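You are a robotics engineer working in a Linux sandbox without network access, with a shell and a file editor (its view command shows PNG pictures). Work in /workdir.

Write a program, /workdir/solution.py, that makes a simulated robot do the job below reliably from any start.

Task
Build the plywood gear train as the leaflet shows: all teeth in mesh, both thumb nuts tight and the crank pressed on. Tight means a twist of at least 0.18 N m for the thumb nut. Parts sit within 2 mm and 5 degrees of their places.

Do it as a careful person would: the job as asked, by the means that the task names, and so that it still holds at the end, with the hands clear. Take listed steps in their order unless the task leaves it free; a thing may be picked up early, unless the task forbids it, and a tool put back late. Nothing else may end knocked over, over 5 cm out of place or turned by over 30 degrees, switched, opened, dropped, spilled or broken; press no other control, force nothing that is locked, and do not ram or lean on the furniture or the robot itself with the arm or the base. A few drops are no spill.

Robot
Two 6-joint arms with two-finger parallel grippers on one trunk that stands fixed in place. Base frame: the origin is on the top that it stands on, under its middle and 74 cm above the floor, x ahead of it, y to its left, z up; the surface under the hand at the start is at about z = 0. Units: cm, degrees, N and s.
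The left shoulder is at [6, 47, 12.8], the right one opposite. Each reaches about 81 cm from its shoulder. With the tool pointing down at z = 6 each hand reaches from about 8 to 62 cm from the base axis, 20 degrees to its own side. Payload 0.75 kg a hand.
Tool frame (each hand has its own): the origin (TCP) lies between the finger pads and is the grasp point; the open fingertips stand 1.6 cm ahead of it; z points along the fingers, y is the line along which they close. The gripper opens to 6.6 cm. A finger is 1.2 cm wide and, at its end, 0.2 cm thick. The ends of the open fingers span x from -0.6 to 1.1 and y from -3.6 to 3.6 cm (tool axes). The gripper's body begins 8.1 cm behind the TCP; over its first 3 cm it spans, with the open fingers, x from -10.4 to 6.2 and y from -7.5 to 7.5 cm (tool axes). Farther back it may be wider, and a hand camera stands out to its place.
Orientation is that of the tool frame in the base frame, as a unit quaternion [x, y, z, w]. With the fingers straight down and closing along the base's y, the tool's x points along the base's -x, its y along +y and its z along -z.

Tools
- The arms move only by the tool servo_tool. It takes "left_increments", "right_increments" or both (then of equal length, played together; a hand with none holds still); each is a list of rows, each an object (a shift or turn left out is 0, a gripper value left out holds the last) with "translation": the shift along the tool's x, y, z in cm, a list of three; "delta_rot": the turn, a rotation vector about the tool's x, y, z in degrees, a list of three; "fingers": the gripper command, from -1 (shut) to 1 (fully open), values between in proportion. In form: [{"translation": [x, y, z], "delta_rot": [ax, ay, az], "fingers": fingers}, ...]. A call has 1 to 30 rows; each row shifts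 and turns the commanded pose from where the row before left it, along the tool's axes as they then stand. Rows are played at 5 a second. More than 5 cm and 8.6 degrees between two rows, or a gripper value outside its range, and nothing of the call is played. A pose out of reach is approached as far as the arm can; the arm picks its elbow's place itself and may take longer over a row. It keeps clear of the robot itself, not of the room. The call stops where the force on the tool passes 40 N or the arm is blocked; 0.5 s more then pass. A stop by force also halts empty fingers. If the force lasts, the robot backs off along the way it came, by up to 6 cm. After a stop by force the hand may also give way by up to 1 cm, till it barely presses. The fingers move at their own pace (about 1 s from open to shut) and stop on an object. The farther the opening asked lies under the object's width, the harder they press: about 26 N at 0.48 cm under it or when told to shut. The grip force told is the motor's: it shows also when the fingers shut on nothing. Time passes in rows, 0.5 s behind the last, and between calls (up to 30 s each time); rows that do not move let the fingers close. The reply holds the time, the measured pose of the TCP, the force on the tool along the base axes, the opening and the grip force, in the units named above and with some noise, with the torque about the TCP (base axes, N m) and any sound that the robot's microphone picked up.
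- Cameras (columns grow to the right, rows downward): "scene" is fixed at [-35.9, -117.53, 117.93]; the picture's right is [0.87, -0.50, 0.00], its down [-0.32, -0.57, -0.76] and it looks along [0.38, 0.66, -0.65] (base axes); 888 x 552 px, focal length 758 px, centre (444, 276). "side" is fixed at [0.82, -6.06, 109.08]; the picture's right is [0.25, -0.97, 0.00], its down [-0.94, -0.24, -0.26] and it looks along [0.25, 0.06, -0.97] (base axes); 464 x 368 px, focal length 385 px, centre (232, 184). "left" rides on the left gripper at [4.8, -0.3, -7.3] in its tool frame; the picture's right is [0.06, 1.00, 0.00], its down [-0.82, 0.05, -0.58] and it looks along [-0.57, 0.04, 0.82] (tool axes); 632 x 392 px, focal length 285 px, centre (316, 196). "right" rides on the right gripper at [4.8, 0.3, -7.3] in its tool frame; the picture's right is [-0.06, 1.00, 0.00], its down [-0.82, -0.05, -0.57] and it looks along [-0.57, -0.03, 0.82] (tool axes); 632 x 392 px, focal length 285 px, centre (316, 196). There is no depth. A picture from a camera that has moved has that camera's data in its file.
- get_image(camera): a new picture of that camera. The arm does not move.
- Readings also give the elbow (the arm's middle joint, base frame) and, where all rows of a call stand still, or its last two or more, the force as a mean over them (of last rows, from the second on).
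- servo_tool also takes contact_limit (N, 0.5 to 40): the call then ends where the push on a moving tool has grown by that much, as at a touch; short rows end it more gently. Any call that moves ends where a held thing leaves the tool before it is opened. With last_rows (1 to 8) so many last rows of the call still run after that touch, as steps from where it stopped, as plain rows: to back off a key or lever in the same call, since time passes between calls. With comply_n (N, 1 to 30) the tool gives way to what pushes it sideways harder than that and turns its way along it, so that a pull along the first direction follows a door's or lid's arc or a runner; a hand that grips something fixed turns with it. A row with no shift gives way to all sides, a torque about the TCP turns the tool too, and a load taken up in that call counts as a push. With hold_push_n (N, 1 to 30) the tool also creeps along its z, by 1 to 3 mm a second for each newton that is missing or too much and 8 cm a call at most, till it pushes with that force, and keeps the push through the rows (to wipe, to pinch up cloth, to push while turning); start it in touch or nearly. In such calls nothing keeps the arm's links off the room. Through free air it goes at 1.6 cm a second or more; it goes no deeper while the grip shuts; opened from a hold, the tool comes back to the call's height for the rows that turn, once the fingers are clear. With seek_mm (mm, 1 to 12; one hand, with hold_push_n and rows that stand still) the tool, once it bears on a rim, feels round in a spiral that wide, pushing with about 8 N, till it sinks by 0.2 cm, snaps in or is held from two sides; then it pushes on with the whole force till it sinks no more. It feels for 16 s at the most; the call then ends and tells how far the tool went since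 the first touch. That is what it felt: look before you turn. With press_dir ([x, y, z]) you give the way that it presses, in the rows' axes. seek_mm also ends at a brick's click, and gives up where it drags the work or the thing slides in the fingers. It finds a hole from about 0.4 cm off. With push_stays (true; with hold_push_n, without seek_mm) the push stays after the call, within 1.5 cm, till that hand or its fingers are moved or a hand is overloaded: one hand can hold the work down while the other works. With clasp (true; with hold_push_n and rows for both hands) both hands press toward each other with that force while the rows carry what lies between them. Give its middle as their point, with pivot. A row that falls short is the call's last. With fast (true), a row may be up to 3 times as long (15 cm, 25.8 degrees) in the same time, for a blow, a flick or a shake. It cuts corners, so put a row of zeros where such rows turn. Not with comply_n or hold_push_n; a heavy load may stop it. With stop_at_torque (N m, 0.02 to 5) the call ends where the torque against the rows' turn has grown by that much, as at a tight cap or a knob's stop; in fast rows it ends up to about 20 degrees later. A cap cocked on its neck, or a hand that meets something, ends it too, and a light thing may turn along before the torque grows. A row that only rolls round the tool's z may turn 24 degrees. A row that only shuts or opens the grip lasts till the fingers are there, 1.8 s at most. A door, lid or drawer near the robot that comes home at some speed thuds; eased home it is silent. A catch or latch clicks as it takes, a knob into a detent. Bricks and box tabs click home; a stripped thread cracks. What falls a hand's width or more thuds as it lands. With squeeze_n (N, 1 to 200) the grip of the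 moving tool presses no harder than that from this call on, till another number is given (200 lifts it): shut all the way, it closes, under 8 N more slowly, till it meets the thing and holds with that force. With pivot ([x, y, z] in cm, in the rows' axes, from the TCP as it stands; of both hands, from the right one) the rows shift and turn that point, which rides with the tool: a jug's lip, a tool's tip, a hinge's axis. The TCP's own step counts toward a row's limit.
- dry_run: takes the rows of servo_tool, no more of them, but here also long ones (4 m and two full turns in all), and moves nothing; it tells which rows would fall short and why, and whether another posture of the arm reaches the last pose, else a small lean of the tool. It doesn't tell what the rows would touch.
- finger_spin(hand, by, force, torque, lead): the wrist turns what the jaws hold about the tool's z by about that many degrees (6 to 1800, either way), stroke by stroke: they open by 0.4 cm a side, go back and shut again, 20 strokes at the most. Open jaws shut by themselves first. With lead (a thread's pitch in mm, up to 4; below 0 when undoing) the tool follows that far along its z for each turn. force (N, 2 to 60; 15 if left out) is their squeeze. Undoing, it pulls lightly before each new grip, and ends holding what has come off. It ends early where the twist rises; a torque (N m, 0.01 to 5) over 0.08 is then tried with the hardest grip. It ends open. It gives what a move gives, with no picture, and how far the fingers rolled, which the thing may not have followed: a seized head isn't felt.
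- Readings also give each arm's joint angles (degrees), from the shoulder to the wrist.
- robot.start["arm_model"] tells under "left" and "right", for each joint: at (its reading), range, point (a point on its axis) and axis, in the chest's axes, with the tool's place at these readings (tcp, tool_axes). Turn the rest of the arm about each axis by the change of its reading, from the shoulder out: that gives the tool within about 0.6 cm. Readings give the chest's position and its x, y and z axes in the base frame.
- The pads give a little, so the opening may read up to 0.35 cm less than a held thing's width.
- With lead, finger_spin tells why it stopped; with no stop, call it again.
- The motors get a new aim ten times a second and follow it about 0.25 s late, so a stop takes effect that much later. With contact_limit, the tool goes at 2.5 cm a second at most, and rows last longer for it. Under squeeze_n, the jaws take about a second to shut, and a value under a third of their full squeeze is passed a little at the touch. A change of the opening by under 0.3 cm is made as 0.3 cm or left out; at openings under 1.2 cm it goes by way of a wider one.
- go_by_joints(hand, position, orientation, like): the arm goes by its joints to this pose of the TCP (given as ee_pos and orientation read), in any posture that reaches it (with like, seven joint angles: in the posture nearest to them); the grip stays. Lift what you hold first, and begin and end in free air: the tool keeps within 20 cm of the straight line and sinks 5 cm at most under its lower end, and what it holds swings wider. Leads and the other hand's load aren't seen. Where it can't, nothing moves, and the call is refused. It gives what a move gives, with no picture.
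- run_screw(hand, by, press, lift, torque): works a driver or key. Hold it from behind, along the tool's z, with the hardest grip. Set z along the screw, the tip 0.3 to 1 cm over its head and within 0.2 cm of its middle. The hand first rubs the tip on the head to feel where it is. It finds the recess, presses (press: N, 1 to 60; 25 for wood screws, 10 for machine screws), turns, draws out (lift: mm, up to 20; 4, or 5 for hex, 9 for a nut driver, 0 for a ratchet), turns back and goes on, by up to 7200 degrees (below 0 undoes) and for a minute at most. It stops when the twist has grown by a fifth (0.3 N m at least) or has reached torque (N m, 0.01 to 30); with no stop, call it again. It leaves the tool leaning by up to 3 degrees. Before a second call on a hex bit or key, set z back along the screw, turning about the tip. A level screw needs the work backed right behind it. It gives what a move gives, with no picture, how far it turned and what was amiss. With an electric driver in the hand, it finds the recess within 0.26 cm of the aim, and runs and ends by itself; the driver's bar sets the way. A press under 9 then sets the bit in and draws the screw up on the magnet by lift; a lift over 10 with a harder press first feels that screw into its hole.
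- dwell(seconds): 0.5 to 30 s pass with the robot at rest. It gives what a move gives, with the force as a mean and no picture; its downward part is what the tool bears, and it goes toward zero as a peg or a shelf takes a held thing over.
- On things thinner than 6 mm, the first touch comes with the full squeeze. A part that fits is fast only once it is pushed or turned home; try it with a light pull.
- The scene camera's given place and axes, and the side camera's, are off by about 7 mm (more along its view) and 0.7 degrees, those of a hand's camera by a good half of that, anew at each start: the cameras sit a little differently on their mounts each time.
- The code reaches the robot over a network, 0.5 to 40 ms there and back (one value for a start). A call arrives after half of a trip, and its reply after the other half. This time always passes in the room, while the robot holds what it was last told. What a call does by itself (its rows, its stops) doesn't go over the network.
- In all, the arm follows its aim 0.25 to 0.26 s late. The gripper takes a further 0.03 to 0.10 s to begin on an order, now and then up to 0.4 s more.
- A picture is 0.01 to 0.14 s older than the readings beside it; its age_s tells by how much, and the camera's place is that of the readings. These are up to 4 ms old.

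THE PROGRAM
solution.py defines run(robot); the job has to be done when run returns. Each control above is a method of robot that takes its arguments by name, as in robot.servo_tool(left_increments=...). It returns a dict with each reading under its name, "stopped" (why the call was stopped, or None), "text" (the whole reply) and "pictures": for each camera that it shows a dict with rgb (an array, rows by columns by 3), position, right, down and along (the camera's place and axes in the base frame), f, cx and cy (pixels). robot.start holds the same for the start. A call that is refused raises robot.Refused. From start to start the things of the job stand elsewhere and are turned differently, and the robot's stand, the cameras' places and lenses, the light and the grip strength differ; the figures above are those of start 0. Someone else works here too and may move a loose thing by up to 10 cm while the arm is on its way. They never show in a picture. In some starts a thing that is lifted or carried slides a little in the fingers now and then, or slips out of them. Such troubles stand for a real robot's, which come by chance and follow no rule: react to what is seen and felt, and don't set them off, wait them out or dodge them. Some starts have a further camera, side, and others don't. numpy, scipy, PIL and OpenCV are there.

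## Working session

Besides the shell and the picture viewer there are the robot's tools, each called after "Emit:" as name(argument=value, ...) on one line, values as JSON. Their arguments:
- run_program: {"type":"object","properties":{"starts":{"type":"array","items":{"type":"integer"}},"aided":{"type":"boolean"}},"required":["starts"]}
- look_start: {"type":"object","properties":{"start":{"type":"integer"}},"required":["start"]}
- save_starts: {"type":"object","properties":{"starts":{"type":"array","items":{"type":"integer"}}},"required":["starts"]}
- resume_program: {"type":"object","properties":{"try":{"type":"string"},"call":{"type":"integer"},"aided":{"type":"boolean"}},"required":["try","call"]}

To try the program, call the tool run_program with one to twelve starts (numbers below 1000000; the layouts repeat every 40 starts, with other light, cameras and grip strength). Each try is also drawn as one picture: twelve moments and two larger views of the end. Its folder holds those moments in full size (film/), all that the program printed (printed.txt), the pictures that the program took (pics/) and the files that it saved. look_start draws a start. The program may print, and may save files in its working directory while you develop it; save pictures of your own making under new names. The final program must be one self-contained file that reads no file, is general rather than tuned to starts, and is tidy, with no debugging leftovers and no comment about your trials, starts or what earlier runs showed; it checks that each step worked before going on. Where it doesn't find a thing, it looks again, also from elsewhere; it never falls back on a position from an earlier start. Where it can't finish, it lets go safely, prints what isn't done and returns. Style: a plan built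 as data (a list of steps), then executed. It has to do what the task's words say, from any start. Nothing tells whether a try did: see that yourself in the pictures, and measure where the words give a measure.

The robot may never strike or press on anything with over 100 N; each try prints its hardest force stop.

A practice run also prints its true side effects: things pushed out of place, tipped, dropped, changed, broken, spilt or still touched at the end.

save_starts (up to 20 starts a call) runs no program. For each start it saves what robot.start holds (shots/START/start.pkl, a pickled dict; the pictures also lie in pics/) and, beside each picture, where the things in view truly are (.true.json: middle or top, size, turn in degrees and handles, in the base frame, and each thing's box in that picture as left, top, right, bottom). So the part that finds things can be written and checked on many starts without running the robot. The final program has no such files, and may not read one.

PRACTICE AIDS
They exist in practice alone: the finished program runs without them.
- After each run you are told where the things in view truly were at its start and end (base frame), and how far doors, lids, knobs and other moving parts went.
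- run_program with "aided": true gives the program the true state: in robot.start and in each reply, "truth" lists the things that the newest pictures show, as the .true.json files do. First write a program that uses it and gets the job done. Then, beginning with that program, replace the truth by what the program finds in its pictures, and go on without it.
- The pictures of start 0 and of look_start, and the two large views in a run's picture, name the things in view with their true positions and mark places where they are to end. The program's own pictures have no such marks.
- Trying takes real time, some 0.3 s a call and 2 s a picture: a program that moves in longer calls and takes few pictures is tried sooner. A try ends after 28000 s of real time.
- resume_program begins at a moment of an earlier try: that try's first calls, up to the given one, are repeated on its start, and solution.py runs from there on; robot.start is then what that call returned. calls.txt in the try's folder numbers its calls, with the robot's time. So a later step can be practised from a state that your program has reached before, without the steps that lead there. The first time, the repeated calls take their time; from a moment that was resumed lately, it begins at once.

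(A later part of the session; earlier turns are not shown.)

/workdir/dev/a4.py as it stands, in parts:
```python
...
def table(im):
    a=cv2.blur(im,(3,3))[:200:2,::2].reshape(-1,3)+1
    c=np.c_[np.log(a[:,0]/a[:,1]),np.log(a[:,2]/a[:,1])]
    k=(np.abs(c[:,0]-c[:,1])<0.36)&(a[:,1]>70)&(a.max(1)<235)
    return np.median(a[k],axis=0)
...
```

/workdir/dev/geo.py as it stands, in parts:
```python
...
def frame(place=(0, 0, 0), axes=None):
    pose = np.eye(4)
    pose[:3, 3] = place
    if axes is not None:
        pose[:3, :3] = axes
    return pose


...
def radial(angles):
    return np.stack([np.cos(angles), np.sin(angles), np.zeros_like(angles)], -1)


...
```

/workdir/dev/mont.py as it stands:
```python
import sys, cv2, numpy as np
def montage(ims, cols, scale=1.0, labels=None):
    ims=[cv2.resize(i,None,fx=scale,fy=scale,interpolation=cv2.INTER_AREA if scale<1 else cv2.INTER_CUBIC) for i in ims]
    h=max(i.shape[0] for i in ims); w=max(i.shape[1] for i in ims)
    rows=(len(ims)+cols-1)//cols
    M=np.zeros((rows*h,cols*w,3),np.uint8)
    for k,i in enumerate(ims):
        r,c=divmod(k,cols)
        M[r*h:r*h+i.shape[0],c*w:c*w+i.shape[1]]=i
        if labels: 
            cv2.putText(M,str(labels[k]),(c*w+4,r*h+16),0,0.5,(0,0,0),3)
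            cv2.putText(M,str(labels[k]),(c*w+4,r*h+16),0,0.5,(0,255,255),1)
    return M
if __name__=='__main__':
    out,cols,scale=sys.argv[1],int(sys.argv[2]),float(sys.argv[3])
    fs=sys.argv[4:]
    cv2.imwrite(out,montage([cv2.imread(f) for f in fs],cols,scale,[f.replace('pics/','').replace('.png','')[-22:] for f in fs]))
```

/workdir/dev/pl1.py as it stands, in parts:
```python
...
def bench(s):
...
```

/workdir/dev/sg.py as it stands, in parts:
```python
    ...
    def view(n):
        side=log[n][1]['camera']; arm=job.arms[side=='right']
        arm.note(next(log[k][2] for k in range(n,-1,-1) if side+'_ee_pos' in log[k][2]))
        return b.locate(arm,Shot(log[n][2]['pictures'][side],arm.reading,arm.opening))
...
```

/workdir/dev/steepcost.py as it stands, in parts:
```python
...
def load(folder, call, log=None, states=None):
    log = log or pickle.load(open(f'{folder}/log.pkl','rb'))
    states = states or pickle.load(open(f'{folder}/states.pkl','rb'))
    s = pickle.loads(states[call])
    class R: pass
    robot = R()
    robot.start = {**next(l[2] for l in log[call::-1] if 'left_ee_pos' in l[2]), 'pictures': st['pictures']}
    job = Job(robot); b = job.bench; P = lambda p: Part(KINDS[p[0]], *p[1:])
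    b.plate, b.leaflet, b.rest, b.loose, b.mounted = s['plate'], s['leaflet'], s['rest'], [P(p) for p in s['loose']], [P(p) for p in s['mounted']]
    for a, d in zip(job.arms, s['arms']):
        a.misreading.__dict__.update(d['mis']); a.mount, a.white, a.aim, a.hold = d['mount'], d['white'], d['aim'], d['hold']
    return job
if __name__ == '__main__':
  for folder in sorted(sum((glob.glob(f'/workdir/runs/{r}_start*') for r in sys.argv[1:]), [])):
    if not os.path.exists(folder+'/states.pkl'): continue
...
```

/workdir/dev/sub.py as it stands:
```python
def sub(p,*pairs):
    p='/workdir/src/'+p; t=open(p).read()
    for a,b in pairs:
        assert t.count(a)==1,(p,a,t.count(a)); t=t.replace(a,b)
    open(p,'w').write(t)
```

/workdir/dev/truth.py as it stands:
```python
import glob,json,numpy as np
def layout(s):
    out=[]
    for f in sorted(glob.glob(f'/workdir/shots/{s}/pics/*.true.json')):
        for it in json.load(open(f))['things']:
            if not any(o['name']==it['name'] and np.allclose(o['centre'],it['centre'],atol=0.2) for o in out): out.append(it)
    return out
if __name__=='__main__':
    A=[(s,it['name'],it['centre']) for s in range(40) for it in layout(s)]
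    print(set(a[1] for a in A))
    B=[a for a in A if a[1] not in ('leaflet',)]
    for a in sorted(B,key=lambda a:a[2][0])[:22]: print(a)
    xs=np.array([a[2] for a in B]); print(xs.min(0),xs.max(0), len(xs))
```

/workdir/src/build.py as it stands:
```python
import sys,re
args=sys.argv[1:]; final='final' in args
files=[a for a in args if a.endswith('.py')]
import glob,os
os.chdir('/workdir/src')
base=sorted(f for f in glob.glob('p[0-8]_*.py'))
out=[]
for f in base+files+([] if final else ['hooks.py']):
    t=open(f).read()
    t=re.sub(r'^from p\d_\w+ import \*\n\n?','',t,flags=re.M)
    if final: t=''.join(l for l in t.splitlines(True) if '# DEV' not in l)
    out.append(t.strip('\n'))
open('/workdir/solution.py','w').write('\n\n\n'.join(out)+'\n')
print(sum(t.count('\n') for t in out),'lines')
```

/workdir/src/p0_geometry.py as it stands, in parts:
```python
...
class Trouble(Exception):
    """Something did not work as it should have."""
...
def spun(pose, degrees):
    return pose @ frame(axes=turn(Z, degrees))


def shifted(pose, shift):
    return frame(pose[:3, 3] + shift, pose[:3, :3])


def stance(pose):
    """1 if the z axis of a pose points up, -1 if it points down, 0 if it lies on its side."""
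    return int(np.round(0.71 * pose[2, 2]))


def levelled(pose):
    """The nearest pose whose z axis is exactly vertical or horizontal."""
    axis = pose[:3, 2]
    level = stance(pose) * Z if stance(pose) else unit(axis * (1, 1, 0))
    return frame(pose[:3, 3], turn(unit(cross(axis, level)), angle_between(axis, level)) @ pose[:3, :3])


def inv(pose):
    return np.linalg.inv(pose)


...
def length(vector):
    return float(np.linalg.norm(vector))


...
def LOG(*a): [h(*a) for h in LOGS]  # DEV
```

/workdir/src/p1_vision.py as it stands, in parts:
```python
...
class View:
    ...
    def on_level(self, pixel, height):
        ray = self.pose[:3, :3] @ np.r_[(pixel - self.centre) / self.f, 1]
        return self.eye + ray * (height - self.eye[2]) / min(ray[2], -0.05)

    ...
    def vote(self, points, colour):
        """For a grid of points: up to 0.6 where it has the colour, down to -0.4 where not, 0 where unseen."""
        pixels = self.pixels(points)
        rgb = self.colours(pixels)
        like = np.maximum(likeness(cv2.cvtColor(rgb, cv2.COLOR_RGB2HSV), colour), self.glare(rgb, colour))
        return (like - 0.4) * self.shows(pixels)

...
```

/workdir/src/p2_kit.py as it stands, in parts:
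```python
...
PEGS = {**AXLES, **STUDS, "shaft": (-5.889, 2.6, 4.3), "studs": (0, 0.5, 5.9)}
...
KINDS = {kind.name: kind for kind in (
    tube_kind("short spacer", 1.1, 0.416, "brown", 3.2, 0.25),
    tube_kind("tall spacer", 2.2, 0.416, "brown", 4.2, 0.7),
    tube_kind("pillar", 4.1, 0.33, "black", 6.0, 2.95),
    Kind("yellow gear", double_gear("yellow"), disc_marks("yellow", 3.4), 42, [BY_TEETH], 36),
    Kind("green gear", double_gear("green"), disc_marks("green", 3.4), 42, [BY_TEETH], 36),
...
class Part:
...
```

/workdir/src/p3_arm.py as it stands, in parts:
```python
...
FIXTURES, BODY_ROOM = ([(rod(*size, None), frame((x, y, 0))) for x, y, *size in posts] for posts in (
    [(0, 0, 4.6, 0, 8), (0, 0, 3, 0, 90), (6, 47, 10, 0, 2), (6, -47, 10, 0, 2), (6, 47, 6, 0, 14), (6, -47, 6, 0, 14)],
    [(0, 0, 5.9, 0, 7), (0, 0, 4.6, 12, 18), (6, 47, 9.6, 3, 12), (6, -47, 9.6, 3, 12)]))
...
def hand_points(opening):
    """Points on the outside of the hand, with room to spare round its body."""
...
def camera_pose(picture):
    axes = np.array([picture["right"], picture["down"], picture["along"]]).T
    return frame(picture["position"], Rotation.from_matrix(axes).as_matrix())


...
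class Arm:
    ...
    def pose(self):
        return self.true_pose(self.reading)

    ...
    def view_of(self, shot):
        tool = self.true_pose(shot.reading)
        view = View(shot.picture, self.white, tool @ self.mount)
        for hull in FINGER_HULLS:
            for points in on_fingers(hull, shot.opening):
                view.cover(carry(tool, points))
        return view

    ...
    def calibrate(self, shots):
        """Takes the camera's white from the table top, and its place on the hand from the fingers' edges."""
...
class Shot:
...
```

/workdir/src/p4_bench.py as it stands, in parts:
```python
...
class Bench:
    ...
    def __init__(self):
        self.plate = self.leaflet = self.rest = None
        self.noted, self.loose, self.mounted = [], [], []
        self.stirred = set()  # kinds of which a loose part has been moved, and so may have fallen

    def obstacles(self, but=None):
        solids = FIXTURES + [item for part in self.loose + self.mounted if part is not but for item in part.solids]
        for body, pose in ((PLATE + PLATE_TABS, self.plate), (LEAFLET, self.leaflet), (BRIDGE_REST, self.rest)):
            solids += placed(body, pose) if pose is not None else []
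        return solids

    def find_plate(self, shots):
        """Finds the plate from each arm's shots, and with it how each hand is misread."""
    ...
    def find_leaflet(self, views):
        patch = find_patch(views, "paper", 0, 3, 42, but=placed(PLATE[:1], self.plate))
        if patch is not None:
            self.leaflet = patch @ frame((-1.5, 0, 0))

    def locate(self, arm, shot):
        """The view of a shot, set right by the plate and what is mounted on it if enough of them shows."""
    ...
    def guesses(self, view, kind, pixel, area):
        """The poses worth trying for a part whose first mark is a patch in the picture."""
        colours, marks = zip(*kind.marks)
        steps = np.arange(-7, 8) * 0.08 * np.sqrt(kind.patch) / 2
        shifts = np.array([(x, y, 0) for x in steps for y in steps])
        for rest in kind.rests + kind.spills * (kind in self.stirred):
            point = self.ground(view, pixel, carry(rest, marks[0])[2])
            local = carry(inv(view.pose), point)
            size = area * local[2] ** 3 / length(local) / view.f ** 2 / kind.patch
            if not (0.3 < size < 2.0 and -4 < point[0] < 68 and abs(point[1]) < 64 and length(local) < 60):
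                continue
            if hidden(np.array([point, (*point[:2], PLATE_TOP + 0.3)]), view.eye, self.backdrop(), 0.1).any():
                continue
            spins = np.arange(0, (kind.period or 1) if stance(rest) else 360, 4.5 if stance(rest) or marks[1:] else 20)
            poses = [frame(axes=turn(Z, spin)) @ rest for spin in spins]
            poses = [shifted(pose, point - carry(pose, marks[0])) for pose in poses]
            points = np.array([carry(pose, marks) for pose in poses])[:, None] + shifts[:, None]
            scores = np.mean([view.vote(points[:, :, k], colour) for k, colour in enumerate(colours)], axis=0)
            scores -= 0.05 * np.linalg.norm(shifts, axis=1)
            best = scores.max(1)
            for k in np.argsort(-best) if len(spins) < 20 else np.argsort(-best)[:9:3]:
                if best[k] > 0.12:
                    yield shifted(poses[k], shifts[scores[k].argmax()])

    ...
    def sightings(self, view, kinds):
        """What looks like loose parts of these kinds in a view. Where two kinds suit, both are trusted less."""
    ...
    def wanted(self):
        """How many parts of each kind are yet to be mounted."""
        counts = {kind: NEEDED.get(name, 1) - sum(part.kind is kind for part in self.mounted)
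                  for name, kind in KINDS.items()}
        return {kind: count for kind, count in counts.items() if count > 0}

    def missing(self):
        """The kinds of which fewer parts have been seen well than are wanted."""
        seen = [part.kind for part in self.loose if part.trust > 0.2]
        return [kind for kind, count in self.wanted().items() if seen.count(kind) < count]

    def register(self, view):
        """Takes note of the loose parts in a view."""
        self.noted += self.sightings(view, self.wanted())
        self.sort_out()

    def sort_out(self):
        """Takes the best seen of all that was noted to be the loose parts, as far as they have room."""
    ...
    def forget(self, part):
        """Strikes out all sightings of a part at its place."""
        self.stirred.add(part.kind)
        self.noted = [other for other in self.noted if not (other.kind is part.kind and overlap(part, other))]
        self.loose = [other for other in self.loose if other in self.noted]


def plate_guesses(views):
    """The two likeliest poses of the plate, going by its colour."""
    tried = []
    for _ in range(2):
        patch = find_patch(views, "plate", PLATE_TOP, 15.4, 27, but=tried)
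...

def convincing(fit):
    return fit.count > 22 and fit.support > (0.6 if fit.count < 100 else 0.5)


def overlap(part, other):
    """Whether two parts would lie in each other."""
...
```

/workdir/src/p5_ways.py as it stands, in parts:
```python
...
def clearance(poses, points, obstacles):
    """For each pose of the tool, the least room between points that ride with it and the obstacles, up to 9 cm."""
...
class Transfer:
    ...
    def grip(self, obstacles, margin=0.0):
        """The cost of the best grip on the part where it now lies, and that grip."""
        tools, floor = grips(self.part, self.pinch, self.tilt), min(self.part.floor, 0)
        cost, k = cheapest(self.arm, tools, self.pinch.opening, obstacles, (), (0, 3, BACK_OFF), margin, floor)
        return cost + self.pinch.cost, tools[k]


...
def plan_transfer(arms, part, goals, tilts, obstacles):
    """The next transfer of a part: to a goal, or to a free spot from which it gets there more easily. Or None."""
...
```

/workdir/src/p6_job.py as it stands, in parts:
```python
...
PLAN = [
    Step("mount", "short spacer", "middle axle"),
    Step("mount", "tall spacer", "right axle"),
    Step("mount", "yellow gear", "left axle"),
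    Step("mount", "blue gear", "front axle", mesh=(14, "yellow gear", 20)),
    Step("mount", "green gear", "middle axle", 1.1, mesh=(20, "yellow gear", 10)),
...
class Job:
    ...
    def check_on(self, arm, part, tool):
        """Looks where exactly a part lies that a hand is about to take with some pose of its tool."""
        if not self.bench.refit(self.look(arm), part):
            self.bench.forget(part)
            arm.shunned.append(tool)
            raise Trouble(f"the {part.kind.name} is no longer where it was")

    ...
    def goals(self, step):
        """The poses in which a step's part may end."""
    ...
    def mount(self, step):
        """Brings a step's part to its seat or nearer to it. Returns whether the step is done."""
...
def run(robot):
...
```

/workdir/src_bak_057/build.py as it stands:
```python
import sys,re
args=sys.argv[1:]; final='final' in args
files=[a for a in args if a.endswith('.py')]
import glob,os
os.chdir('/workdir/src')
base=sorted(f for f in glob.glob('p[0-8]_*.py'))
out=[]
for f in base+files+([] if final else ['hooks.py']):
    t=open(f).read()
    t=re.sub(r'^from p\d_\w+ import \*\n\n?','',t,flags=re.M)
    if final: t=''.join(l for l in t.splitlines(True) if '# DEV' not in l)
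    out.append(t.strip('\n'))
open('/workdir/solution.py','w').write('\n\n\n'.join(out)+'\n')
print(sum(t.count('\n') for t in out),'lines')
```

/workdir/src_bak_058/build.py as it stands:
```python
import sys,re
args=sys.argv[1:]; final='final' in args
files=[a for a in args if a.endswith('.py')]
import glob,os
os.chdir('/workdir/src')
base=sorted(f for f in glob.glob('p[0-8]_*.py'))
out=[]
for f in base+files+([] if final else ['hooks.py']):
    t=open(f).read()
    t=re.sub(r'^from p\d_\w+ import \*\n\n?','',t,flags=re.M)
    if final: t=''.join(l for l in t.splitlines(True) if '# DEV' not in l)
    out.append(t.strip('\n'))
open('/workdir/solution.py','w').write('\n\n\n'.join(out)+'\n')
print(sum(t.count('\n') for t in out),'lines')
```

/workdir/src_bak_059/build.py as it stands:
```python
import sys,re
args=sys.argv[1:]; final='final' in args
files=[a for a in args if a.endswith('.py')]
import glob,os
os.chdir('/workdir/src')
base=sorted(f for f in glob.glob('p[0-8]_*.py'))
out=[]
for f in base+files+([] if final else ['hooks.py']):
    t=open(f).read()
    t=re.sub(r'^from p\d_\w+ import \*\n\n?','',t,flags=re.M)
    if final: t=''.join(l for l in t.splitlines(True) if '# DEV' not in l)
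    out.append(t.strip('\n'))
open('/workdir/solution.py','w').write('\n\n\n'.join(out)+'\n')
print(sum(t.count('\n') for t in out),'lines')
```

```bash
cd /workdir; cat > dev/replay.py <<'EOF'
"""Offline perception on the pictures of a final-build run."""
import sys, glob, json, pickle, cv2, numpy as np
sys.path.insert(0,'/workdir/src')
from p6_job import *
np.set_printoptions(precision=1, suppress=True, linewidth=200)
def pic(f):
    d = json.load(open(f[:-3]+'json')); d['rgb'] = cv2.imread(f)[..., ::-1].copy(); return d
def setup(folder):
    n = int(folder.split('start')[1]); start = pickle.load(open('/workdir/shots/%d/start.pkl' % (n%40),'rb'))
    class R: pass
    robot = R(); robot.start = start
    job = Job(robot); fs = sorted(glob.glob(folder+'/pics/*.png')); fs = [f for f in fs if '000_' not in f.split('/')[-1]]
    mount0 = {a.side: a.mount.copy() for a in job.arms}
    arm_of = lambda f: job.arms[int('right' in f)]
    def shot(f, opening=6.59):
        p = pic(f); return Shot(p, camera_pose(p) @ inv(mount0[arm_of(f).side]), opening)
    shots = {}
    for arm, part in zip(job.arms[::-1], (fs[:5], fs[5:10])):
        shots[arm] = [shot(f) for f in part]; arm.calibrate(shots[arm])
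    job.bench.find_plate(shots)
    views = [job.bench.locate(a, s) for a in job.arms for s in shots[a]]
    job.bench.find_leaflet(views)
    return job, fs, shot, arm_of, views
if __name__ == '__main__':
    job, fs, shot, arm_of, views = setup('/workdir/runs/059_start289'); b = job.bench
    print(b.plate[:3,3], b.leaflet[:3,3])
    for v in views: b.register(v)
    for p in b.noted:
        if p.kind.name == 'thumb nut': print('survey', p.pose[:3,3], round(p.trust,2), p in b.loose)
    spins = {'yellow gear':177,'blue gear':-119,'green gear':-88,'red gear':20,'thumb nut':-92}
    for step in PLAN[:10]:
        seat = b.plate @ frame((*PEGS[step.peg][:2], step.seat))
        b.mounted.append(Part(KINDS[step.part], spun(seat, spins.get(step.part,0))))
    b.stirred = {KINDS['thumb nut']}
    for f in fs:
        if int(f.split('/')[-1][:3]) < 414: continue
        v = b.locate(arm_of(f), shot(f))
        print(f[-13:], [(p.kind.name, stance(p.pose), p.pose[:3,3].round(1).tolist(), round(float(p.trust),2)) for p in b.sightings(v, b.wanted())], flush=True)
EOF
python dev/replay.py
```

```text
[25.2 -5.5  1.8] [48.8 -4.9  0. ]
survey [  2.9 -19.3   0. ] 0.52 False
survey [  2.9 -19.3   0. ] 0.54 True
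survey [ 10.5 -14.6   0.1] 0.54 True
survey [ 10.5 -14.5  -0. ] 0.52 False
survey [  2.7 -19.1  -0.1] 0.53 False
survey [ 10.5 -14.5  -0. ] 0.53 False
414_right.png [('thumb nut', 1, [-2.5, -19.2, 0.1], 0.78)]
422_right.png []
424_right.png []
426_right.png [('crank', 0, [39.6, -28.8, 1.1], 0.32)]
428_right.png [('crank', 0, [39.8, -28.7, 1.0], 0.41)]
430_right.png [('crank', 0, [39.8, -28.8, 0.9], 0.44)]
432_right.png [('thumb nut', 0, [24.6, -20.9, 1.8], 0.29)]
435_right.png []
437_right.png [('crank', 0, [39.6, -28.9, 1.1], 0.46)]
439_right.png []
441_right.png []
443_right.png [('thumb nut', 0, [49.9, -4.1, 1.4], 0.28), ('crank', 0, [39.8, -29.0, 0.9], 0.44)]
449_right.png [('crank', 0, [39.7, -28.9, 1.0], 0.41)]
451_right.png []
458_right.png [('crank', 0, [39.8, -28.9, 1.0], 0.53)]
460_right.png [('crank', 0, [39.7, -28.8, 0.9], 0.48)]
462_right.png [('thumb nut', 0, [24.6, -19.2, 1.2], 0.31), ('crank', 0, [39.6, -28.8, 1.0], 0.44)]
468_right.png [('crank', 0, [39.8, -28.8, 1.1], 0.65)]
470_right.png [('crank', 0, [39.7, -29.0, 0.8], 0.57)]
473_right.png [('thumb nut', 1, [18.3, -15.0, 2.5], 0.21), ('crank', 0, [39.7, -28.9, 1.1], 0.43)]
475_right.png []
482_right.png [('thumb nut', 0, [16.9, -10.3, 3.2], 0.33), ('thumb nut', 0, [17.5, -9.7, 3.4], 0.42), ('thumb nut', 0, [16.1, 3.8, 3.1], 0.32)]
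484_right.png []
487_right.png []
495_right.png []
/498_left.png [('thumb nut', 0, [14.1, -7.0, 3.4], 0.61)]
/505_left.png [('crank', 0, [39.8, -28.9, 1.1], 0.12)]
/507_left.png []
/511_left.png []
/513_left.png []
/515_left.png []
/517_left.png []
/519_left.png [('crank', 0, [39.8, -29.0, 1.0], 0.23)]
/521_left.png []
/523_left.png []
/525_left.png []
/527_left.png []
/529_left.png []
/531_left.png [('crank', 0, [39.8, -29.0, 1.0], 0.14)]
/533_left.png [('thumb nut', 0, [15.4, -6.9, 4.1], 0.36)]
538_right.png []
```

```bash
cd /workdir; cat > dev/table.py <<'EOF'
import pickle, sys, numpy as np, cv2
sys.path.insert(0,'/workdir/dev')
from mont import montage
ims=[]
for s in (0,9,21,34,100,133,150,177):
    st=pickle.load(open(f'/workdir/shots/{s}/start.pkl','rb')); p=st['pictures']['scene']
    X,Y=np.meshgrid(np.arange(-30,95,0.4),np.arange(-95,95,0.4),indexing='ij')
    P=np.stack([X,Y,0*X],-1)[::-1,::-1]-p['position']
    z=P@np.array(p['along']); u=p['cx']+p['f']*(P@np.array(p['right']))/z; v=p['cy']+p['f']*(P@np.array(p['down']))/z
    im=cv2.remap(np.ascontiguousarray(p['rgb'][...,::-1]),np.float32(u),np.float32(v),cv2.INTER_LINEAR)
    for (x0,x1,y),c in (((-4,68,64),(0,0,255)),((-11,72,68),(0,255,0))):
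        cv2.rectangle(im,(int((95-y)/.4),int((95-x1)/.4)),(int((95+y)/.4),int((95-x0)/.4)),c,1)
    ims.append(im)
cv2.imwrite('/workdir/tmp/m.png',montage(ims,3,1.0))
EOF
python dev/table.py; python - <<'EOF'
import sys; sys.path.insert(0,'/workdir/dev')
from truth import *
A=[(s,it['name'],it['centre']) for s in range(40) for it in layout(s) if it['name']!='leaflet']
print(sorted(A,key=lambda a:-a[2][0])[:8]); print(sorted(A,key=lambda a:-abs(a[2][1]))[:8])
EOF
```

```text
[(2, 'yellow gear', [59.9, 20.7, 0.9]), (26, 'green gear', [59.4, 32.2, 0.9]), (26, 'thumb nut', [54.6, -17.9, 0.7]), (0, 'thumb nut', [54.5, -24.2, 0.7]), (35, 'blue gear', [54.3, 35.7, 2.2]), (20, 'black pillar', [52.8, -7.3, 2.1]), (12, 'short spacer', [52.5, 6.0, 0.6]), (20, 'thumb nut', [52.4, -23.4, 0.7])]
[(18, 'black pillar', [27.7, -56.8, 2.1]), (33, 'black pillar', [18.7, -54.9, 2.1]), (27, 'tall spacer', [23.8, 52.5, 1.1]), (35, 'thumb nut', [18.9, -50.6, 0.7]), (31, 'black pillar', [32.6, -49.9, 2.1]), (1, 'yellow gear', [45.4, 49.6, 0.9]), (22, 'thumb nut', [26.0, -49.3, 0.7]), (16, 'yellow gear', [28.5, 48.9, 0.9])]
```

View /workdir/tmp/m.png

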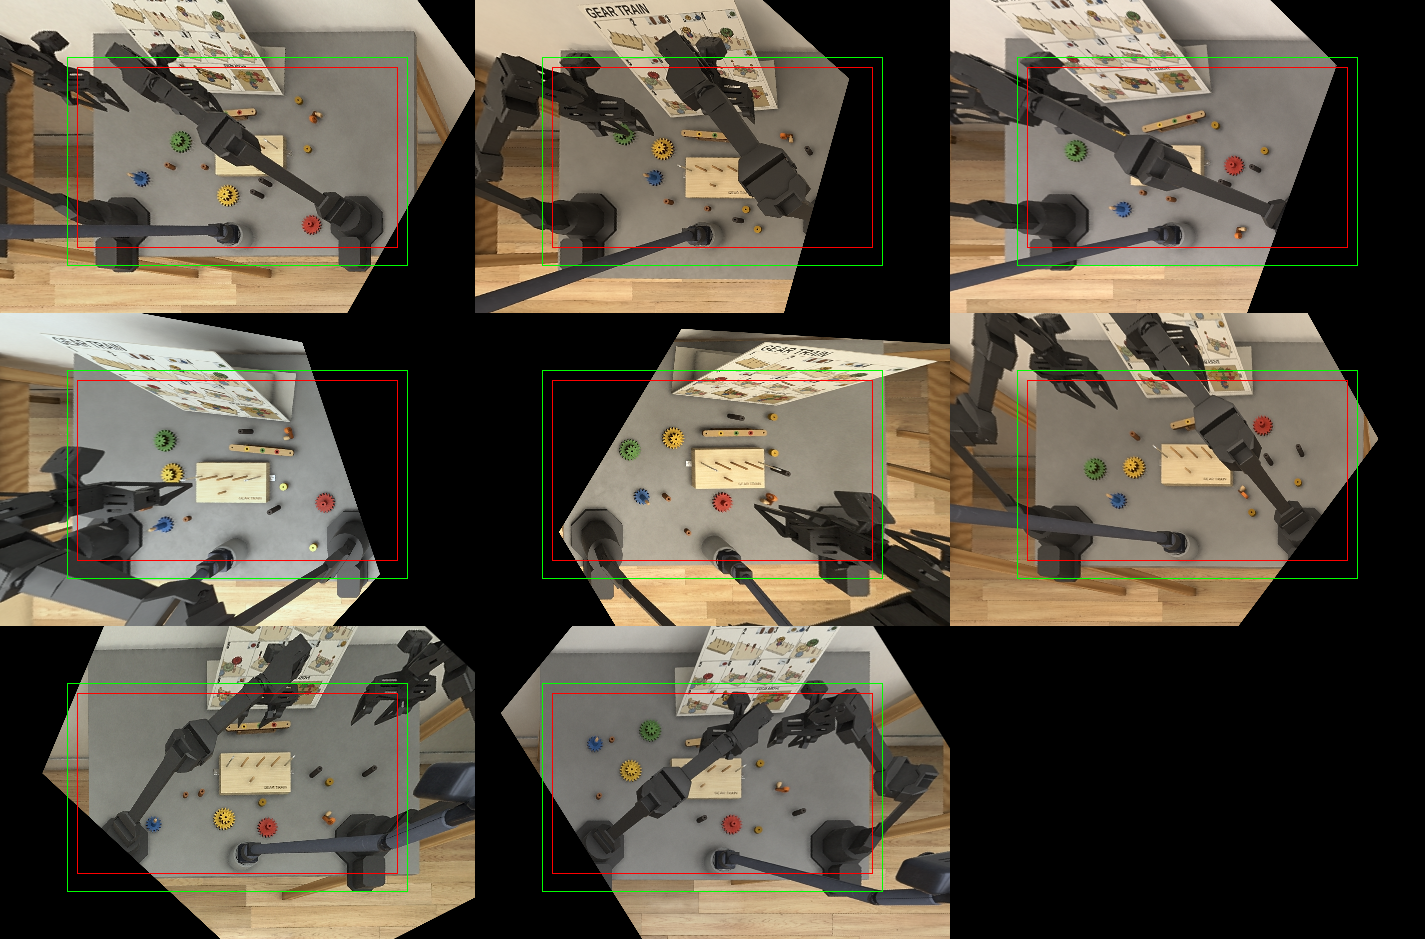

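```bash
cd /workdir/dev; python - <<'EOF'
from sub import sub
sub('p4_bench.py',
("""-4 < point[0] < 68 and abs(point[1]) < 64 and""", """-11 < point[0] < 72 and abs(point[1]) < 68 and"""))
EOF
cd /workdir; cat > dev/outer.py <<'EOF'
from replay import *
import os, time
for folder in sorted(sum((glob.glob(f'/workdir/runs/{r}*') for r in sys.argv[1:]), [])):
    try: job, fs, shot, arm_of, views = setup(folder)
    except Exception as e: print(folder, 'ERR', e); continue
    b = job.bench; b.stirred = set(KINDS.values()); plain = b.guesses; n = 0
    def guesses(view, kind, pixel, area):
        p = view.on_level(pixel, 0.8)
        if -3 < p[0] < 66 and abs(p[1]) < 62: return []
        return plain(view, kind, pixel, area)
    b.guesses = guesses; out = []
    for f in fs:
        p = json.load(open(f[:-3]+'json'))
        if p['position'][2] < 25: continue
        n += 1; v = arm_of(f).view_of(shot(f))
        out += [(f[-13:-4], q.kind.name, stance(q.pose), q.pose[:3,3].round(1).tolist(), round(float(q.trust),2)) for q in b.sightings(v, b.wanted())]
    print(folder[-12:], n, out, flush=True)
EOF
cd dev; timeout 560 python outer.py 059 048
```

```text
048_start117 12 [('011_right', 'thumb nut', 0, [-7.5, 15.4, 1.5], 0.16), ('/030_left', 'tall spacer', 0, [50.5, 64.0, 1.0], 0.26)]
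048_start120 10 [('/017_left', 'thumb nut', 1, [-7.6, 31.2, -0.0], 0.13), ('/024_left', 'thumb nut', 0, [-5.9, -9.6, 1.2], 0.12)]
048_start143 12 [('004_right', 'thumb nut', 1, [-7.6, -32.6, -0.2], 0.1)]
048_start151 13 []
048_start166 10 []
048_start175 10 []
048_start179 10 []
048_start183 10 []
048_start188 10 []
048_start218 29 [('/042_left', 'thumb nut', 0, [-8.1, 12.6, 1.0], 0.44), ('/042_left', 'thumb nut', 0, [-10.2, 9.6, 2.0], 0.25), ('/047_left', 'short spacer', 0, [13.5, 61.3, 1.0], 0.31)]
048_start224 10 []
/048_start34 15 [('/030_left', 'tall spacer', 0, [50.6, 66.8, 1.5], 0.25)]
059_start286 10 []
059_start287 18 []
059_start288 11 []
059_start289 45 [('422_right', 'thumb nut', 1, [-6.2, -19.0, 0.1], 0.52), ('424_right', 'thumb nut', 1, [-6.2, -19.3, 0.0], 0.56), ('426_right', 'thumb nut', 1, [-6.2, -19.0, 0.0], 0.72), ('426_right', 'thumb nut', 1, [-6.2, -19.0, 0.0], 0.72), ('430_right', 'thumb nut', 1, [-6.1, -19.3, -0.0], 0.4), ('430_right', 'thumb nut', 1, [-6.1, -19.3, -0.0], 0.4), ('462_right', 'thumb nut', 1, [-5.9, -19.5, -0.0], 0.23), ('462_right', 'thumb nut', 1, [-5.9, -19.5, -0.1], 0.22), ('482_right', 'thumb nut', 1, [-6.1, -19.1, 0.1], 0.62), ('/507_left', 'thumb nut', 1, [-6.1, -19.0, 0.0], 0.48), ('/507_left', 'thumb nut', 1, [-6.2, -19.1, -0.0], 0.48), ('/523_left', 'short spacer', 0, [50.4, 67.4, 1.0], 0.39)]
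059_start290 10 []
059_start291 11 [('011_right', 'thumb nut', 0, [-9.7, 11.1, 1.4], 0.22)]
059_start292 11 [('/024_left', 'thumb nut', 0, [-8.4, -9.8, 1.4], 0.2)]
059_start293 11 []
059_start294 10 []
059_start295 10 []
059_start296 11 []
059_start315 10 []
```

```bash
cd /workdir/dev; python - <<'EOF'
from sub import sub
sub('p4_bench.py',
("""            if not (0.3 < size < 2.0 and -11 < point[0] < 72 and abs(point[1]) < 68 and length(local) < 60):
""", """            if not (0.3 < size < 2.0 and length(local) < 60 and on_table(view, point, kind.radius)):
"""),
("""def convincing(fit):""",
'''def on_table(view, point, radius):
    """Whether a part at a point would be on the table. Towards its edges, which vary, it has to show round the part."""
    x, y, _ = point
    ring = (x, y, 0) + (radius + 1) * radial(np.arange(24) * np.pi / 12)
    return -2 < x < 64 and abs(y) < 57 or x < 72 and view.vote(ring[None], "table").mean() > 0.05


def convincing(fit):'''),
("""        self.stirred = set()  # kinds of which a loose part has been moved, and so may have fallen
""",
"""        self.stirred = set()  # kinds of which a loose part has been moved, and so may have fallen
        self.doubted = []     # sightings that came to nothing
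"""),
('''        """The kinds of which fewer parts have been seen well than are wanted."""
        seen = [part.kind for part in self.loose if part.trust > 0.2]
''',
'''        """The kinds of which fewer parts have been seen well than are wanted. What may have fallen is easily mistaken."""
        seen = [part.kind for part in self.loose if part.trust > (0.45 if part.kind in self.stirred else 0.2)]
'''),
('''        self.noted += self.sightings(view, self.wanted())
        self.sort_out()
''',
'''        for part in self.sightings(view, self.wanted()):
            part.trust -= 0.2 * sum(other.kind is part.kind and overlap(part, other) for other in self.doubted)
            self.noted.append(part)
        self.sort_out()
'''),
('''        self.loose = [other for other in self.loose if other in self.noted]
''',
'''        self.loose = [other for other in self.loose if other in self.noted]

    def doubt(self, part):
        """Strikes out a part that is not to be had where it was seen. Further sightings there count for less."""
        self.forget(part)
        self.doubted.append(part)
'''))
sub('p6_job.py',
("""            self.bench.forget(part)
            arm.shunned.append(tool)
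""","""            self.bench.doubt(part)
            arm.shunned.append(tool)
"""),
("""                bench.forget(part)
            raise Trouble(f"no way""","""                bench.doubt(part)
            raise Trouble(f"no way"""))
EOF
cd /workdir; awk 'length>120 && !/# DEV/' src/p*.py; cd dev; sed -i 's/if -3 < p\[0\] < 66 and abs(p\[1\]) < 62/if -1 < p[0] < 62 and abs(p[1]) < 55/' outer.py; timeout 560 python outer.py 059 048
```

```text
        """The kinds of which fewer parts have been seen well than are wanted. What may have fallen is easily mistaken."""
STOPS = [(42, 20, 0, 8), (29, 22, 0, 0), (16, 22, 0, 0), (8, 24, 0, -12), (28, 36, -80, -10), (28, 20, -80, 0), (24, 8, -80, 0)]
            r=arm.move(goal); print(side,Posture(arm.shoulder,goal).possible,r['stopped'],np.round(difference(arm.reading,goal)*[1,1,1,57,57,57],2))
048_start117 12 [('011_right', 'thumb nut', 0, [-7.5, 15.4, 1.5], 0.16)]
048_start120 10 [('/017_left', 'thumb nut', 1, [-7.6, 31.2, -0.0], 0.13), ('/024_left', 'thumb nut', 0, [-5.9, -9.6, 1.2], 0.12)]
048_start143 12 []
048_start151 13 []
048_start166 10 []
048_start175 10 []
048_start179 10 []
048_start183 10 []
048_start188 10 []
048_start218 29 [('/042_left', 'thumb nut', 0, [-8.1, 12.6, 1.0], 0.44), ('075_right', 'pillar', 1, [27.9, -57.0, 0.0], 0.58)]
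048_start224 10 []
/048_start34 15 []
059_start286 10 []
059_start287 18 []
059_start288 11 []
059_start289 45 [('422_right', 'thumb nut', 1, [-6.2, -19.0, 0.1], 0.52), ('422_right', 'thumb nut', 0, [-16.9, 4.2, 2.0], 0.36), ('424_right', 'thumb nut', 1, [-6.2, -19.3, 0.0], 0.56), ('426_right', 'thumb nut', 1, [-6.2, -19.0, 0.0], 0.72), ('426_right', 'thumb nut', 1, [-6.2, -19.0, 0.0], 0.72), ('430_right', 'thumb nut', 1, [-6.1, -19.3, -0.0], 0.4), ('430_right', 'thumb nut', 1, [-6.1, -19.3, -0.0], 0.4), ('462_right', 'thumb nut', 1, [-5.9, -19.5, -0.0], 0.23), ('462_right', 'thumb nut', 1, [-5.9, -19.5, -0.1], 0.22), ('482_right', 'thumb nut', 1, [-6.1, -19.1, 0.1], 0.62), ('/507_left', 'thumb nut', 1, [-6.1, -19.0, 0.0], 0.48), ('/507_left', 'thumb nut', 1, [-6.2, -19.1, -0.0], 0.48)]
059_start290 10 []
059_start291 11 [('011_right', 'thumb nut', 0, [-9.7, 11.1, 1.4], 0.22)]
059_start292 11 []
059_start293 11 []
059_start294 10 []
059_start295 10 []
059_start296 11 []
059_start315 10 []
```

```bash
cd /workdir/dev; python - <<'EOF'
from sub import sub
sub('p4_bench.py',
('''or x < 72 and view.vote''', '''or -12 < x < 72 and view.vote'''),
('''have been seen well than are wanted. What may have fallen is easily mistaken."""''', '''have been seen well than are wanted; a fallen one has to be seen better."""'''))
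EOF
cd /workdir; awk 'length>120 && !/# DEV/' src/p[0-8]*.py
cat > dev/moved.py <<'EOF'
import sys, time
sys.path.insert(0,'/workdir/dev')
from steepcost import *
rng = np.random.default_rng(int(sys.argv[1])); t00 = time.time(); N = bad = 0
folders = sorted(sum((glob.glob(f'/workdir/runs/{r}_start*') for r in ('051','052','053')), [])); rng.shuffle(folders)
for folder in folders:
    log = pickle.load(open(f'{folder}/log.pkl','rb')); states = pickle.load(open(f'{folder}/states.pkl','rb')); done = set()
    for call in sorted(states):
        label = pickle.loads(states[call])['label']
        if not label.startswith('mount ') or label in done: continue
        done.add(label); step = next(s for s in PLAN if label == f'mount {s}')
        job = load(folder, call, log, states); b = job.bench; goals = job.goals(step)
        parts = sorted((p for p in b.loose if p.kind.name == step.part), key=lambda p: -p.pose[1,3])
        if not parts or step.part == 'bridge': continue
        part0 = parts[0]; obst = b.obstacles(part0)
        for _ in range(2):
            pose = shifted(part0.pose, rng.uniform(6,10)*radial(rng.uniform(0,6.28))); x, y, _z = pose[:3,3]
            if clearance([pose], part0.kind.points, obst)[0] < 1.0 or abs(y) > 62: continue
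            if not (x < 3 or x > 56 or np.hypot(x-6, abs(y)-47) < 17 or np.hypot(x,y) < 11): continue
            part, out = Part(part0.kind, pose), []; N += 1
            for k in range(5):
                t = plan_transfer(job.arms, part, goals, step.tilts, obst)
                if t is None: out.append('NONE'); break
                c, tool = t.grip(obst)
                out.append(f"{t.arm.side[0]}{t.tilt}:{c:.1f} b{clearance([tool], hand_points(t.pinch.opening), BODY_ROOM)[0]:.1f}")
                if t.goals is goals: break
                moved = Part(part.kind, levelled(t.goal)); part = replace(moved, pose=shifted(moved.pose, -Z*moved.floor))
            if out[-1] == 'NONE' or len(out) > 3 or float(out[0].split('b')[1]) < 1: bad += out[-1] == 'NONE'; print(folder[-8:], step.part, pose[:2,3], 'free', clearance([pose], part0.kind.points, obst), out, flush=True)
    if time.time() - t00 > 480: break
print(N, bad)
EOF
timeout 570 python dev/moved.py 1
```

```text
start259 pillar [ 4.3 -5. ] free [1.1] ['r-30:9.9 b0.1', 'l0:0.4 b2.3']
start258 red gear [ 17.7 -37.5] free [1.3] ['r-12:3.0 b0.8']
start262 crank [ 2.6 -8.3] free [2.6] ['r-22:7.7 b0.5', 'r-30:2.2 b3.1', 'r0:0.6 b2.9']
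start269 tall spacer [17.9 34.9] free [6.] ['l0:1.9 b0.9']
58 0
```

```bash
cd /workdir; cat > src/x_moved.py <<'EOF'
_perform = Job.perform
def _perform2(self, step):
    b = self.bench; parts = sorted((p for p in b.loose if p.kind.name == step.part), key=lambda p: -p.pose[1, 3])
    if step.action == 'mount' and parts and step.part != 'bridge':
        part = parts[0]; rng = np.random.default_rng(int(abs(part.pose[0, 3]) * 1000))
        for _ in range(40):
            pose = shifted(part.pose, rng.uniform(7, 10) * radial(rng.uniform(0, 6.28)))
            if clearance([pose], part.kind.points, b.obstacles())[0] > 1.5 and 0 < pose[0, 3] < 56:
                stirred = set(b.stirred); b.forget(part); b.stirred = stirred
                b.noted.append(Part(part.kind, pose, 0.9)); b.sort_out(); LOG('MOVED', step.part, part.pose[:2, 3], pose[:2, 3]); break
    _perform(self, step)
Job.perform = _perform2
EOF
python src/build.py x_moved.py; rm -rf src_bak_060; cp -r src src_bak_060
```

```text
2086 lines
```

Emit:
run_program(starts=[289,218,168,117,224,275])

```text
start 289: the program ran to its end; ended at 1031 s after 654 calls; force stops 0; side effects: none; picture: runs/060_start289/film.png
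truly, at the start (base frame, cm): short spacer middle [10.6, 0.7, 0.6], turned -27.0 degrees; tall spacer middle [13.0, 15.4, 1.1], turned -39.0 degrees; black pillar middle [6.0, -12.2, 2.1], turned 164.0 degrees; black pillar middle [32.9, -38.9, 2.1], turned 70.0 degrees; blue gear middle [22.5, 21.7, 2.2], turned -120.0 degrees; yellow gear middle [33.9, 18.7, 0.9], turned 174.0 degrees; green gear middle [39.7, 34.0, 0.9], turned -83.0 degrees; red gear middle [28.0, -26.6, 0.9], turned -6.0 degrees; gear bridge middle [38.7, -2.3, 1.7], turned -94.0 degrees; thumb nut middle [2.6, -19.1, 0.7], turned 4.0 degrees; thumb nut middle [10.3, -14.5, 0.7], turned -84.0 degrees; orange crank middle [38.0, -30.1, 1.0], turned -85.0 degrees; bridge rest middle [38.7, -2.3, 0.7], turned -94.0 degrees; leaflet middle [57.8, -4.4, 13.3], turned -85.0 degrees
truly, at the end (base frame, cm): short spacer middle [25.0, -5.5, 2.4], turned -14.0 degrees; tall spacer middle [25.0, -11.1, 2.9], turned -40.0 degrees; black pillar middle [25.0, 6.2, 3.9], turned 164.0 degrees; black pillar middle [25.0, -16.2, 3.9], turned 128.0 degrees; blue gear middle [19.1, -2.9, 4.0], turned -126.0 degrees; yellow gear middle [25.0, 0.5, 2.7], turned 132.0 degrees; green gear middle [25.0, -5.5, 3.8], turned -120.0 degrees; red gear middle [25.0, -11.1, 4.9], turned -4.0 degrees; gear bridge middle [24.9, -5.0, 6.2], turned -90.0 degrees; thumb nut middle [25.0, 6.2, 7.2], turned -79.0 degrees; thumb nut middle [25.0, -16.2, 7.2], turned -58.0 degrees; orange crank middle [19.1, -4.0, 6.3], turned -90.0 degrees
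9 troubles

start 218: the program ran to its end; ended at 1102 s after 732 calls; force stops 0; side effects: none; picture: runs/060_start218/film.png
truly, at the start (base frame, cm): short spacer middle [12.6, -6.2, 0.6], turned 52.0 degrees; tall spacer middle [21.9, -6.9, 1.1], turned -150.0 degrees; black pillar middle [27.7, -56.8, 2.1], turned -34.0 degrees; black pillar middle [41.1, -46.9, 2.1], turned 65.0 degrees; blue gear middle [22.8, 17.1, 2.2], turned -98.0 degrees; yellow gear middle [50.6, 29.7, 0.9], turned 8.0 degrees; green gear middle [39.9, 17.1, 0.9], turned 62.0 degrees; red gear middle [22.1, -32.3, 0.9], turned 60.0 degrees; gear bridge middle [46.8, -11.4, 1.7], turned -99.0 degrees; thumb nut middle [40.4, -37.3, 0.7], turned 126.0 degrees; thumb nut middle [45.6, -28.0, 0.7], turned -68.0 degrees; orange crank middle [26.4, -47.5, 1.0], turned -90.0 degrees; leaflet middle [64.0, -18.2, 13.3], turned -94.0 degrees; bridge rest middle [46.8, -11.4, 0.7], turned -99.0 degrees
truly, at the end (base frame, cm): short spacer middle [35.0, -10.5, 2.4], turned 41.0 degrees; tall spacer middle [35.0, -16.1, 2.9], turned -114.0 degrees; black pillar middle [35.0, -21.2, 3.9], turned 76.0 degrees; black pillar middle [35.0, 1.2, 3.9], turned 90.0 degrees; blue gear middle [29.1, -7.9, 4.0], turned -106.0 degrees; yellow gear middle [35.0, -4.5, 2.7], turned -26.0 degrees; green gear middle [35.0, -10.5, 3.8], turned 84.0 degrees; red gear middle [35.0, -16.1, 4.9], turned 84.0 degrees; gear bridge middle [35.0, -10.0, 6.2], turned -90.0 degrees; thumb nut middle [35.0, -21.2, 7.2], turned 149.0 degrees; thumb nut middle [35.0, 1.2, 7.2], turned -41.0 degrees; orange crank middle [29.1, -9.0, 6.3], turned -91.0 degrees
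10 troubles

start 168: the program ran to its end; ended at 1135 s after 720 calls; force stops 0; side effects: none; picture: runs/060_start168/film.png
truly, at the start (base frame, cm): short spacer middle [13.0, 0.6, 0.6], turned 52.0 degrees; tall spacer middle [39.4, 19.8, 1.1], turned -117.0 degrees; black pillar middle [18.9, -32.0, 2.1], turned -133.0 degrees; black pillar middle [16.4, 5.6, 2.1], turned 81.0 degrees; blue gear middle [28.7, 29.6, 2.2], turned 33.0 degrees; yellow gear middle [9.5, 16.5, 0.9], turned 44.0 degrees; green gear middle [27.5, 43.9, 0.9], turned -134.0 degrees; red gear middle [34.9, -20.3, 0.9], turned -108.0 degrees; gear bridge middle [41.0, -0.7, 1.7], turned -95.0 degrees; thumb nut middle [22.4, -12.2, 0.7], turned 128.0 degrees; thumb nut middle [4.0, -31.6, 0.7], turned 52.0 degrees; orange crank middle [33.2, -10.6, 1.0], turned -70.0 degrees; leaflet middle [62.6, 21.8, 13.3], turned -101.0 degrees
truly, at the end (base frame, cm): short spacer middle [30.0, 9.5, 2.4], turned 41.0 degrees; tall spacer middle [30.0, 3.9, 2.9], turned -117.0 degrees; black pillar middle [30.0, -1.2, 3.9], turned -111.0 degrees; black pillar middle [30.0, 21.2, 3.9], turned 81.0 degrees; blue gear middle [24.1, 12.1, 4.0], turned 16.0 degrees; yellow gear middle [30.0, 15.5, 2.7], turned 48.0 degrees; green gear middle [30.0, 9.5, 3.8], turned 173.0 degrees; red gear middle [30.0, 3.9, 4.9], turned -107.0 degrees; gear bridge middle [30.0, 10.1, 6.2], turned -90.0 degrees; thumb nut middle [30.0, 21.2, 7.2], turned 160.0 degrees; thumb nut middle [30.0, -1.2, 7.2], turned 62.0 degrees; orange crank middle [24.1, 11.0, 6.3], turned -90.0 degrees; leaflet middle [62.6, 21.8, 13.3], turned -101.0 degrees
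12 troubles

start 117: the program ran to its end; ended at 1063 s after 681 calls; force stops 0; side effects: none; picture: runs/060_start117/film.png
truly, at the start (base frame, cm): short spacer middle [22.5, 12.3, 0.6], turned 23.0 degrees; tall spacer middle [16.2, 3.1, 1.1], turned 46.0 degrees; black pillar middle [19.8, -21.3, 2.1], turned 73.0 degrees; black pillar middle [13.3, -24.5, 2.1], turned 59.0 degrees; blue gear middle [32.5, 31.4, 2.2], turned -177.0 degrees; yellow gear middle [8.3, 27.1, 0.9], turned 100.0 degrees; green gear middle [49.0, 21.6, 0.9], turned -102.0 degrees; red gear middle [50.5, -35.0, 0.9], turned -130.0 degrees; gear bridge middle [45.0, 0.1, 1.7], turned -97.0 degrees; thumb nut middle [43.3, -23.7, 0.7], turned -47.0 degrees; thumb nut middle [33.2, -43.5, 0.7], turned -139.0 degrees; orange crank middle [50.1, -22.1, 1.0], turned 173.0 degrees; bridge rest middle [45.0, 0.1, 0.7], turned -97.0 degrees; leaflet middle [67.5, -6.4, 13.3], turned -91.0 degrees
truly, at the end (base frame, cm): short spacer middle [35.0, -5.5, 2.4], turned 24.0 degrees; tall spacer middle [35.0, -11.1, 2.9], turned 34.0 degrees; black pillar middle [35.0, -16.2, 3.9], turned 84.0 degrees; black pillar middle [35.0, 6.2, 3.9], turned 59.0 degrees; blue gear middle [29.1, -2.9, 4.0], turned -179.0 degrees; yellow gear middle [35.0, 0.5, 2.7], turned 96.0 degrees; green gear middle [35.0, -5.5, 3.8], turned -121.0 degrees; red gear middle [35.0, -11.1, 4.9], turned -103.0 degrees; gear bridge middle [35.0, -4.9, 6.2], turned -90.0 degrees; thumb nut middle [35.0, 6.2, 7.2], turned -166.0 degrees; thumb nut middle [35.0, -16.2, 7.2], turned -105.0 degrees; orange crank middle [29.1, -4.1, 6.3], turned -88.0 degrees
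9 troubles

start 224: the program ran to its end; ended at 1003 s after 632 calls; force stops 0; side effects: none; picture: runs/060_start224/film.png
truly, at the start (base frame, cm): short spacer middle [15.5, -7.1, 0.6], turned -6.0 degrees; tall spacer middle [7.7, 3.0, 1.1], turned 87.0 degrees; black pillar middle [23.2, -27.5, 2.1], turned 89.0 degrees; black pillar middle [24.6, -43.9, 2.1], turned -34.0 degrees; blue gear middle [19.8, 22.2, 2.2], turned -146.0 degrees; yellow gear middle [40.8, 35.3, 0.9], turned 64.0 degrees; green gear middle [42.0, 19.9, 0.9], turned 36.0 degrees; red gear middle [36.0, -31.7, 0.9], turned -134.0 degrees; gear bridge middle [41.3, -7.3, 1.7], turned -93.0 degrees; thumb nut middle [46.4, -20.3, 0.7], turned -6.0 degrees; thumb nut middle [17.3, -37.1, 0.7], turned 22.0 degrees; orange crank middle [12.2, -19.3, 1.0], turned -139.0 degrees; bridge rest middle [41.3, -7.3, 0.7], turned -93.0 degrees
truly, at the end (base frame, cm): short spacer middle [30.0, -5.5, 2.4], turned -7.0 degrees; tall spacer middle [30.0, -11.1, 2.9], turned 112.0 degrees; black pillar middle [30.0, 6.2, 3.9], turned 102.0 degrees; black pillar middle [30.0, -16.2, 3.9], turned 25.0 degrees; blue gear middle [24.1, -2.9, 4.0], turned -146.0 degrees; yellow gear middle [30.0, 0.5, 2.7], turned 36.0 degrees; green gear middle [30.0, -5.5, 3.8], turned 18.0 degrees; red gear middle [30.0, -11.1, 4.9], turned -100.0 degrees; gear bridge middle [30.0, -5.1, 6.2], turned -90.0 degrees; thumb nut middle [30.0, 6.2, 7.2], turned 50.0 degrees; thumb nut middle [30.0, -16.2, 7.2], turned 65.0 degrees; orange crank middle [24.1, -4.0, 6.3], turned -90.0 degrees
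10 troubles

start 275: the program ran to its end; ended at 959 s after 595 calls; force stops 0; side effects: none; picture: runs/060_start275/film.png
truly, at the start (base frame, cm): short spacer middle [31.9, 14.5, 0.6], turned 132.0 degrees; tall spacer middle [19.3, 11.4, 1.1], turned -50.0 degrees; black pillar middle [35.0, -30.3, 2.1], turned -145.0 degrees; black pillar middle [30.3, -23.5, 2.1], turned -110.0 degrees; blue gear middle [54.3, 35.7, 2.2], turned 24.0 degrees; yellow gear middle [20.4, 29.0, 0.9], turned 89.0 degrees; green gear middle [43.0, 20.2, 0.9], turned -46.0 degrees; red gear middle [44.5, -40.0, 0.9], turned -106.0 degrees; gear bridge middle [44.3, -9.4, 1.7], turned -91.0 degrees; thumb nut middle [24.4, -28.7, 0.7], turned 119.0 degrees; thumb nut middle [18.9, -50.7, 0.7], turned -97.0 degrees; orange crank middle [24.2, -37.8, 1.0], turned -5.0 degrees; bridge rest middle [44.3, -9.4, 0.7], turned -91.0 degrees; leaflet middle [64.6, -7.5, 13.3], turned -90.0 degrees
truly, at the end (base frame, cm): short spacer middle [35.0, -5.5, 2.4], turned 143.0 degrees; tall spacer middle [35.0, -11.1, 2.9], turned -37.0 degrees; black pillar middle [35.0, 6.2, 3.9], turned -121.0 degrees; black pillar middle [34.9, -16.2, 3.9], turned -86.0 degrees; blue gear middle [29.1, -2.9, 4.0], turned 28.0 degrees; yellow gear middle [35.0, 0.5, 2.7], turned 60.0 degrees; green gear middle [35.0, -5.5, 3.8], turned -48.0 degrees; red gear middle [35.0, -11.1, 4.9], turned -64.0 degrees; gear bridge middle [35.0, -5.0, 6.2], turned -90.0 degrees; thumb nut middle [35.0, 6.2, 7.2], turned -169.0 degrees; thumb nut middle [35.0, -16.2, 7.2], turned -54.0 degrees; orange crank middle [29.1, -4.1, 6.3], turned -90.0 degrees
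9 troubles
```

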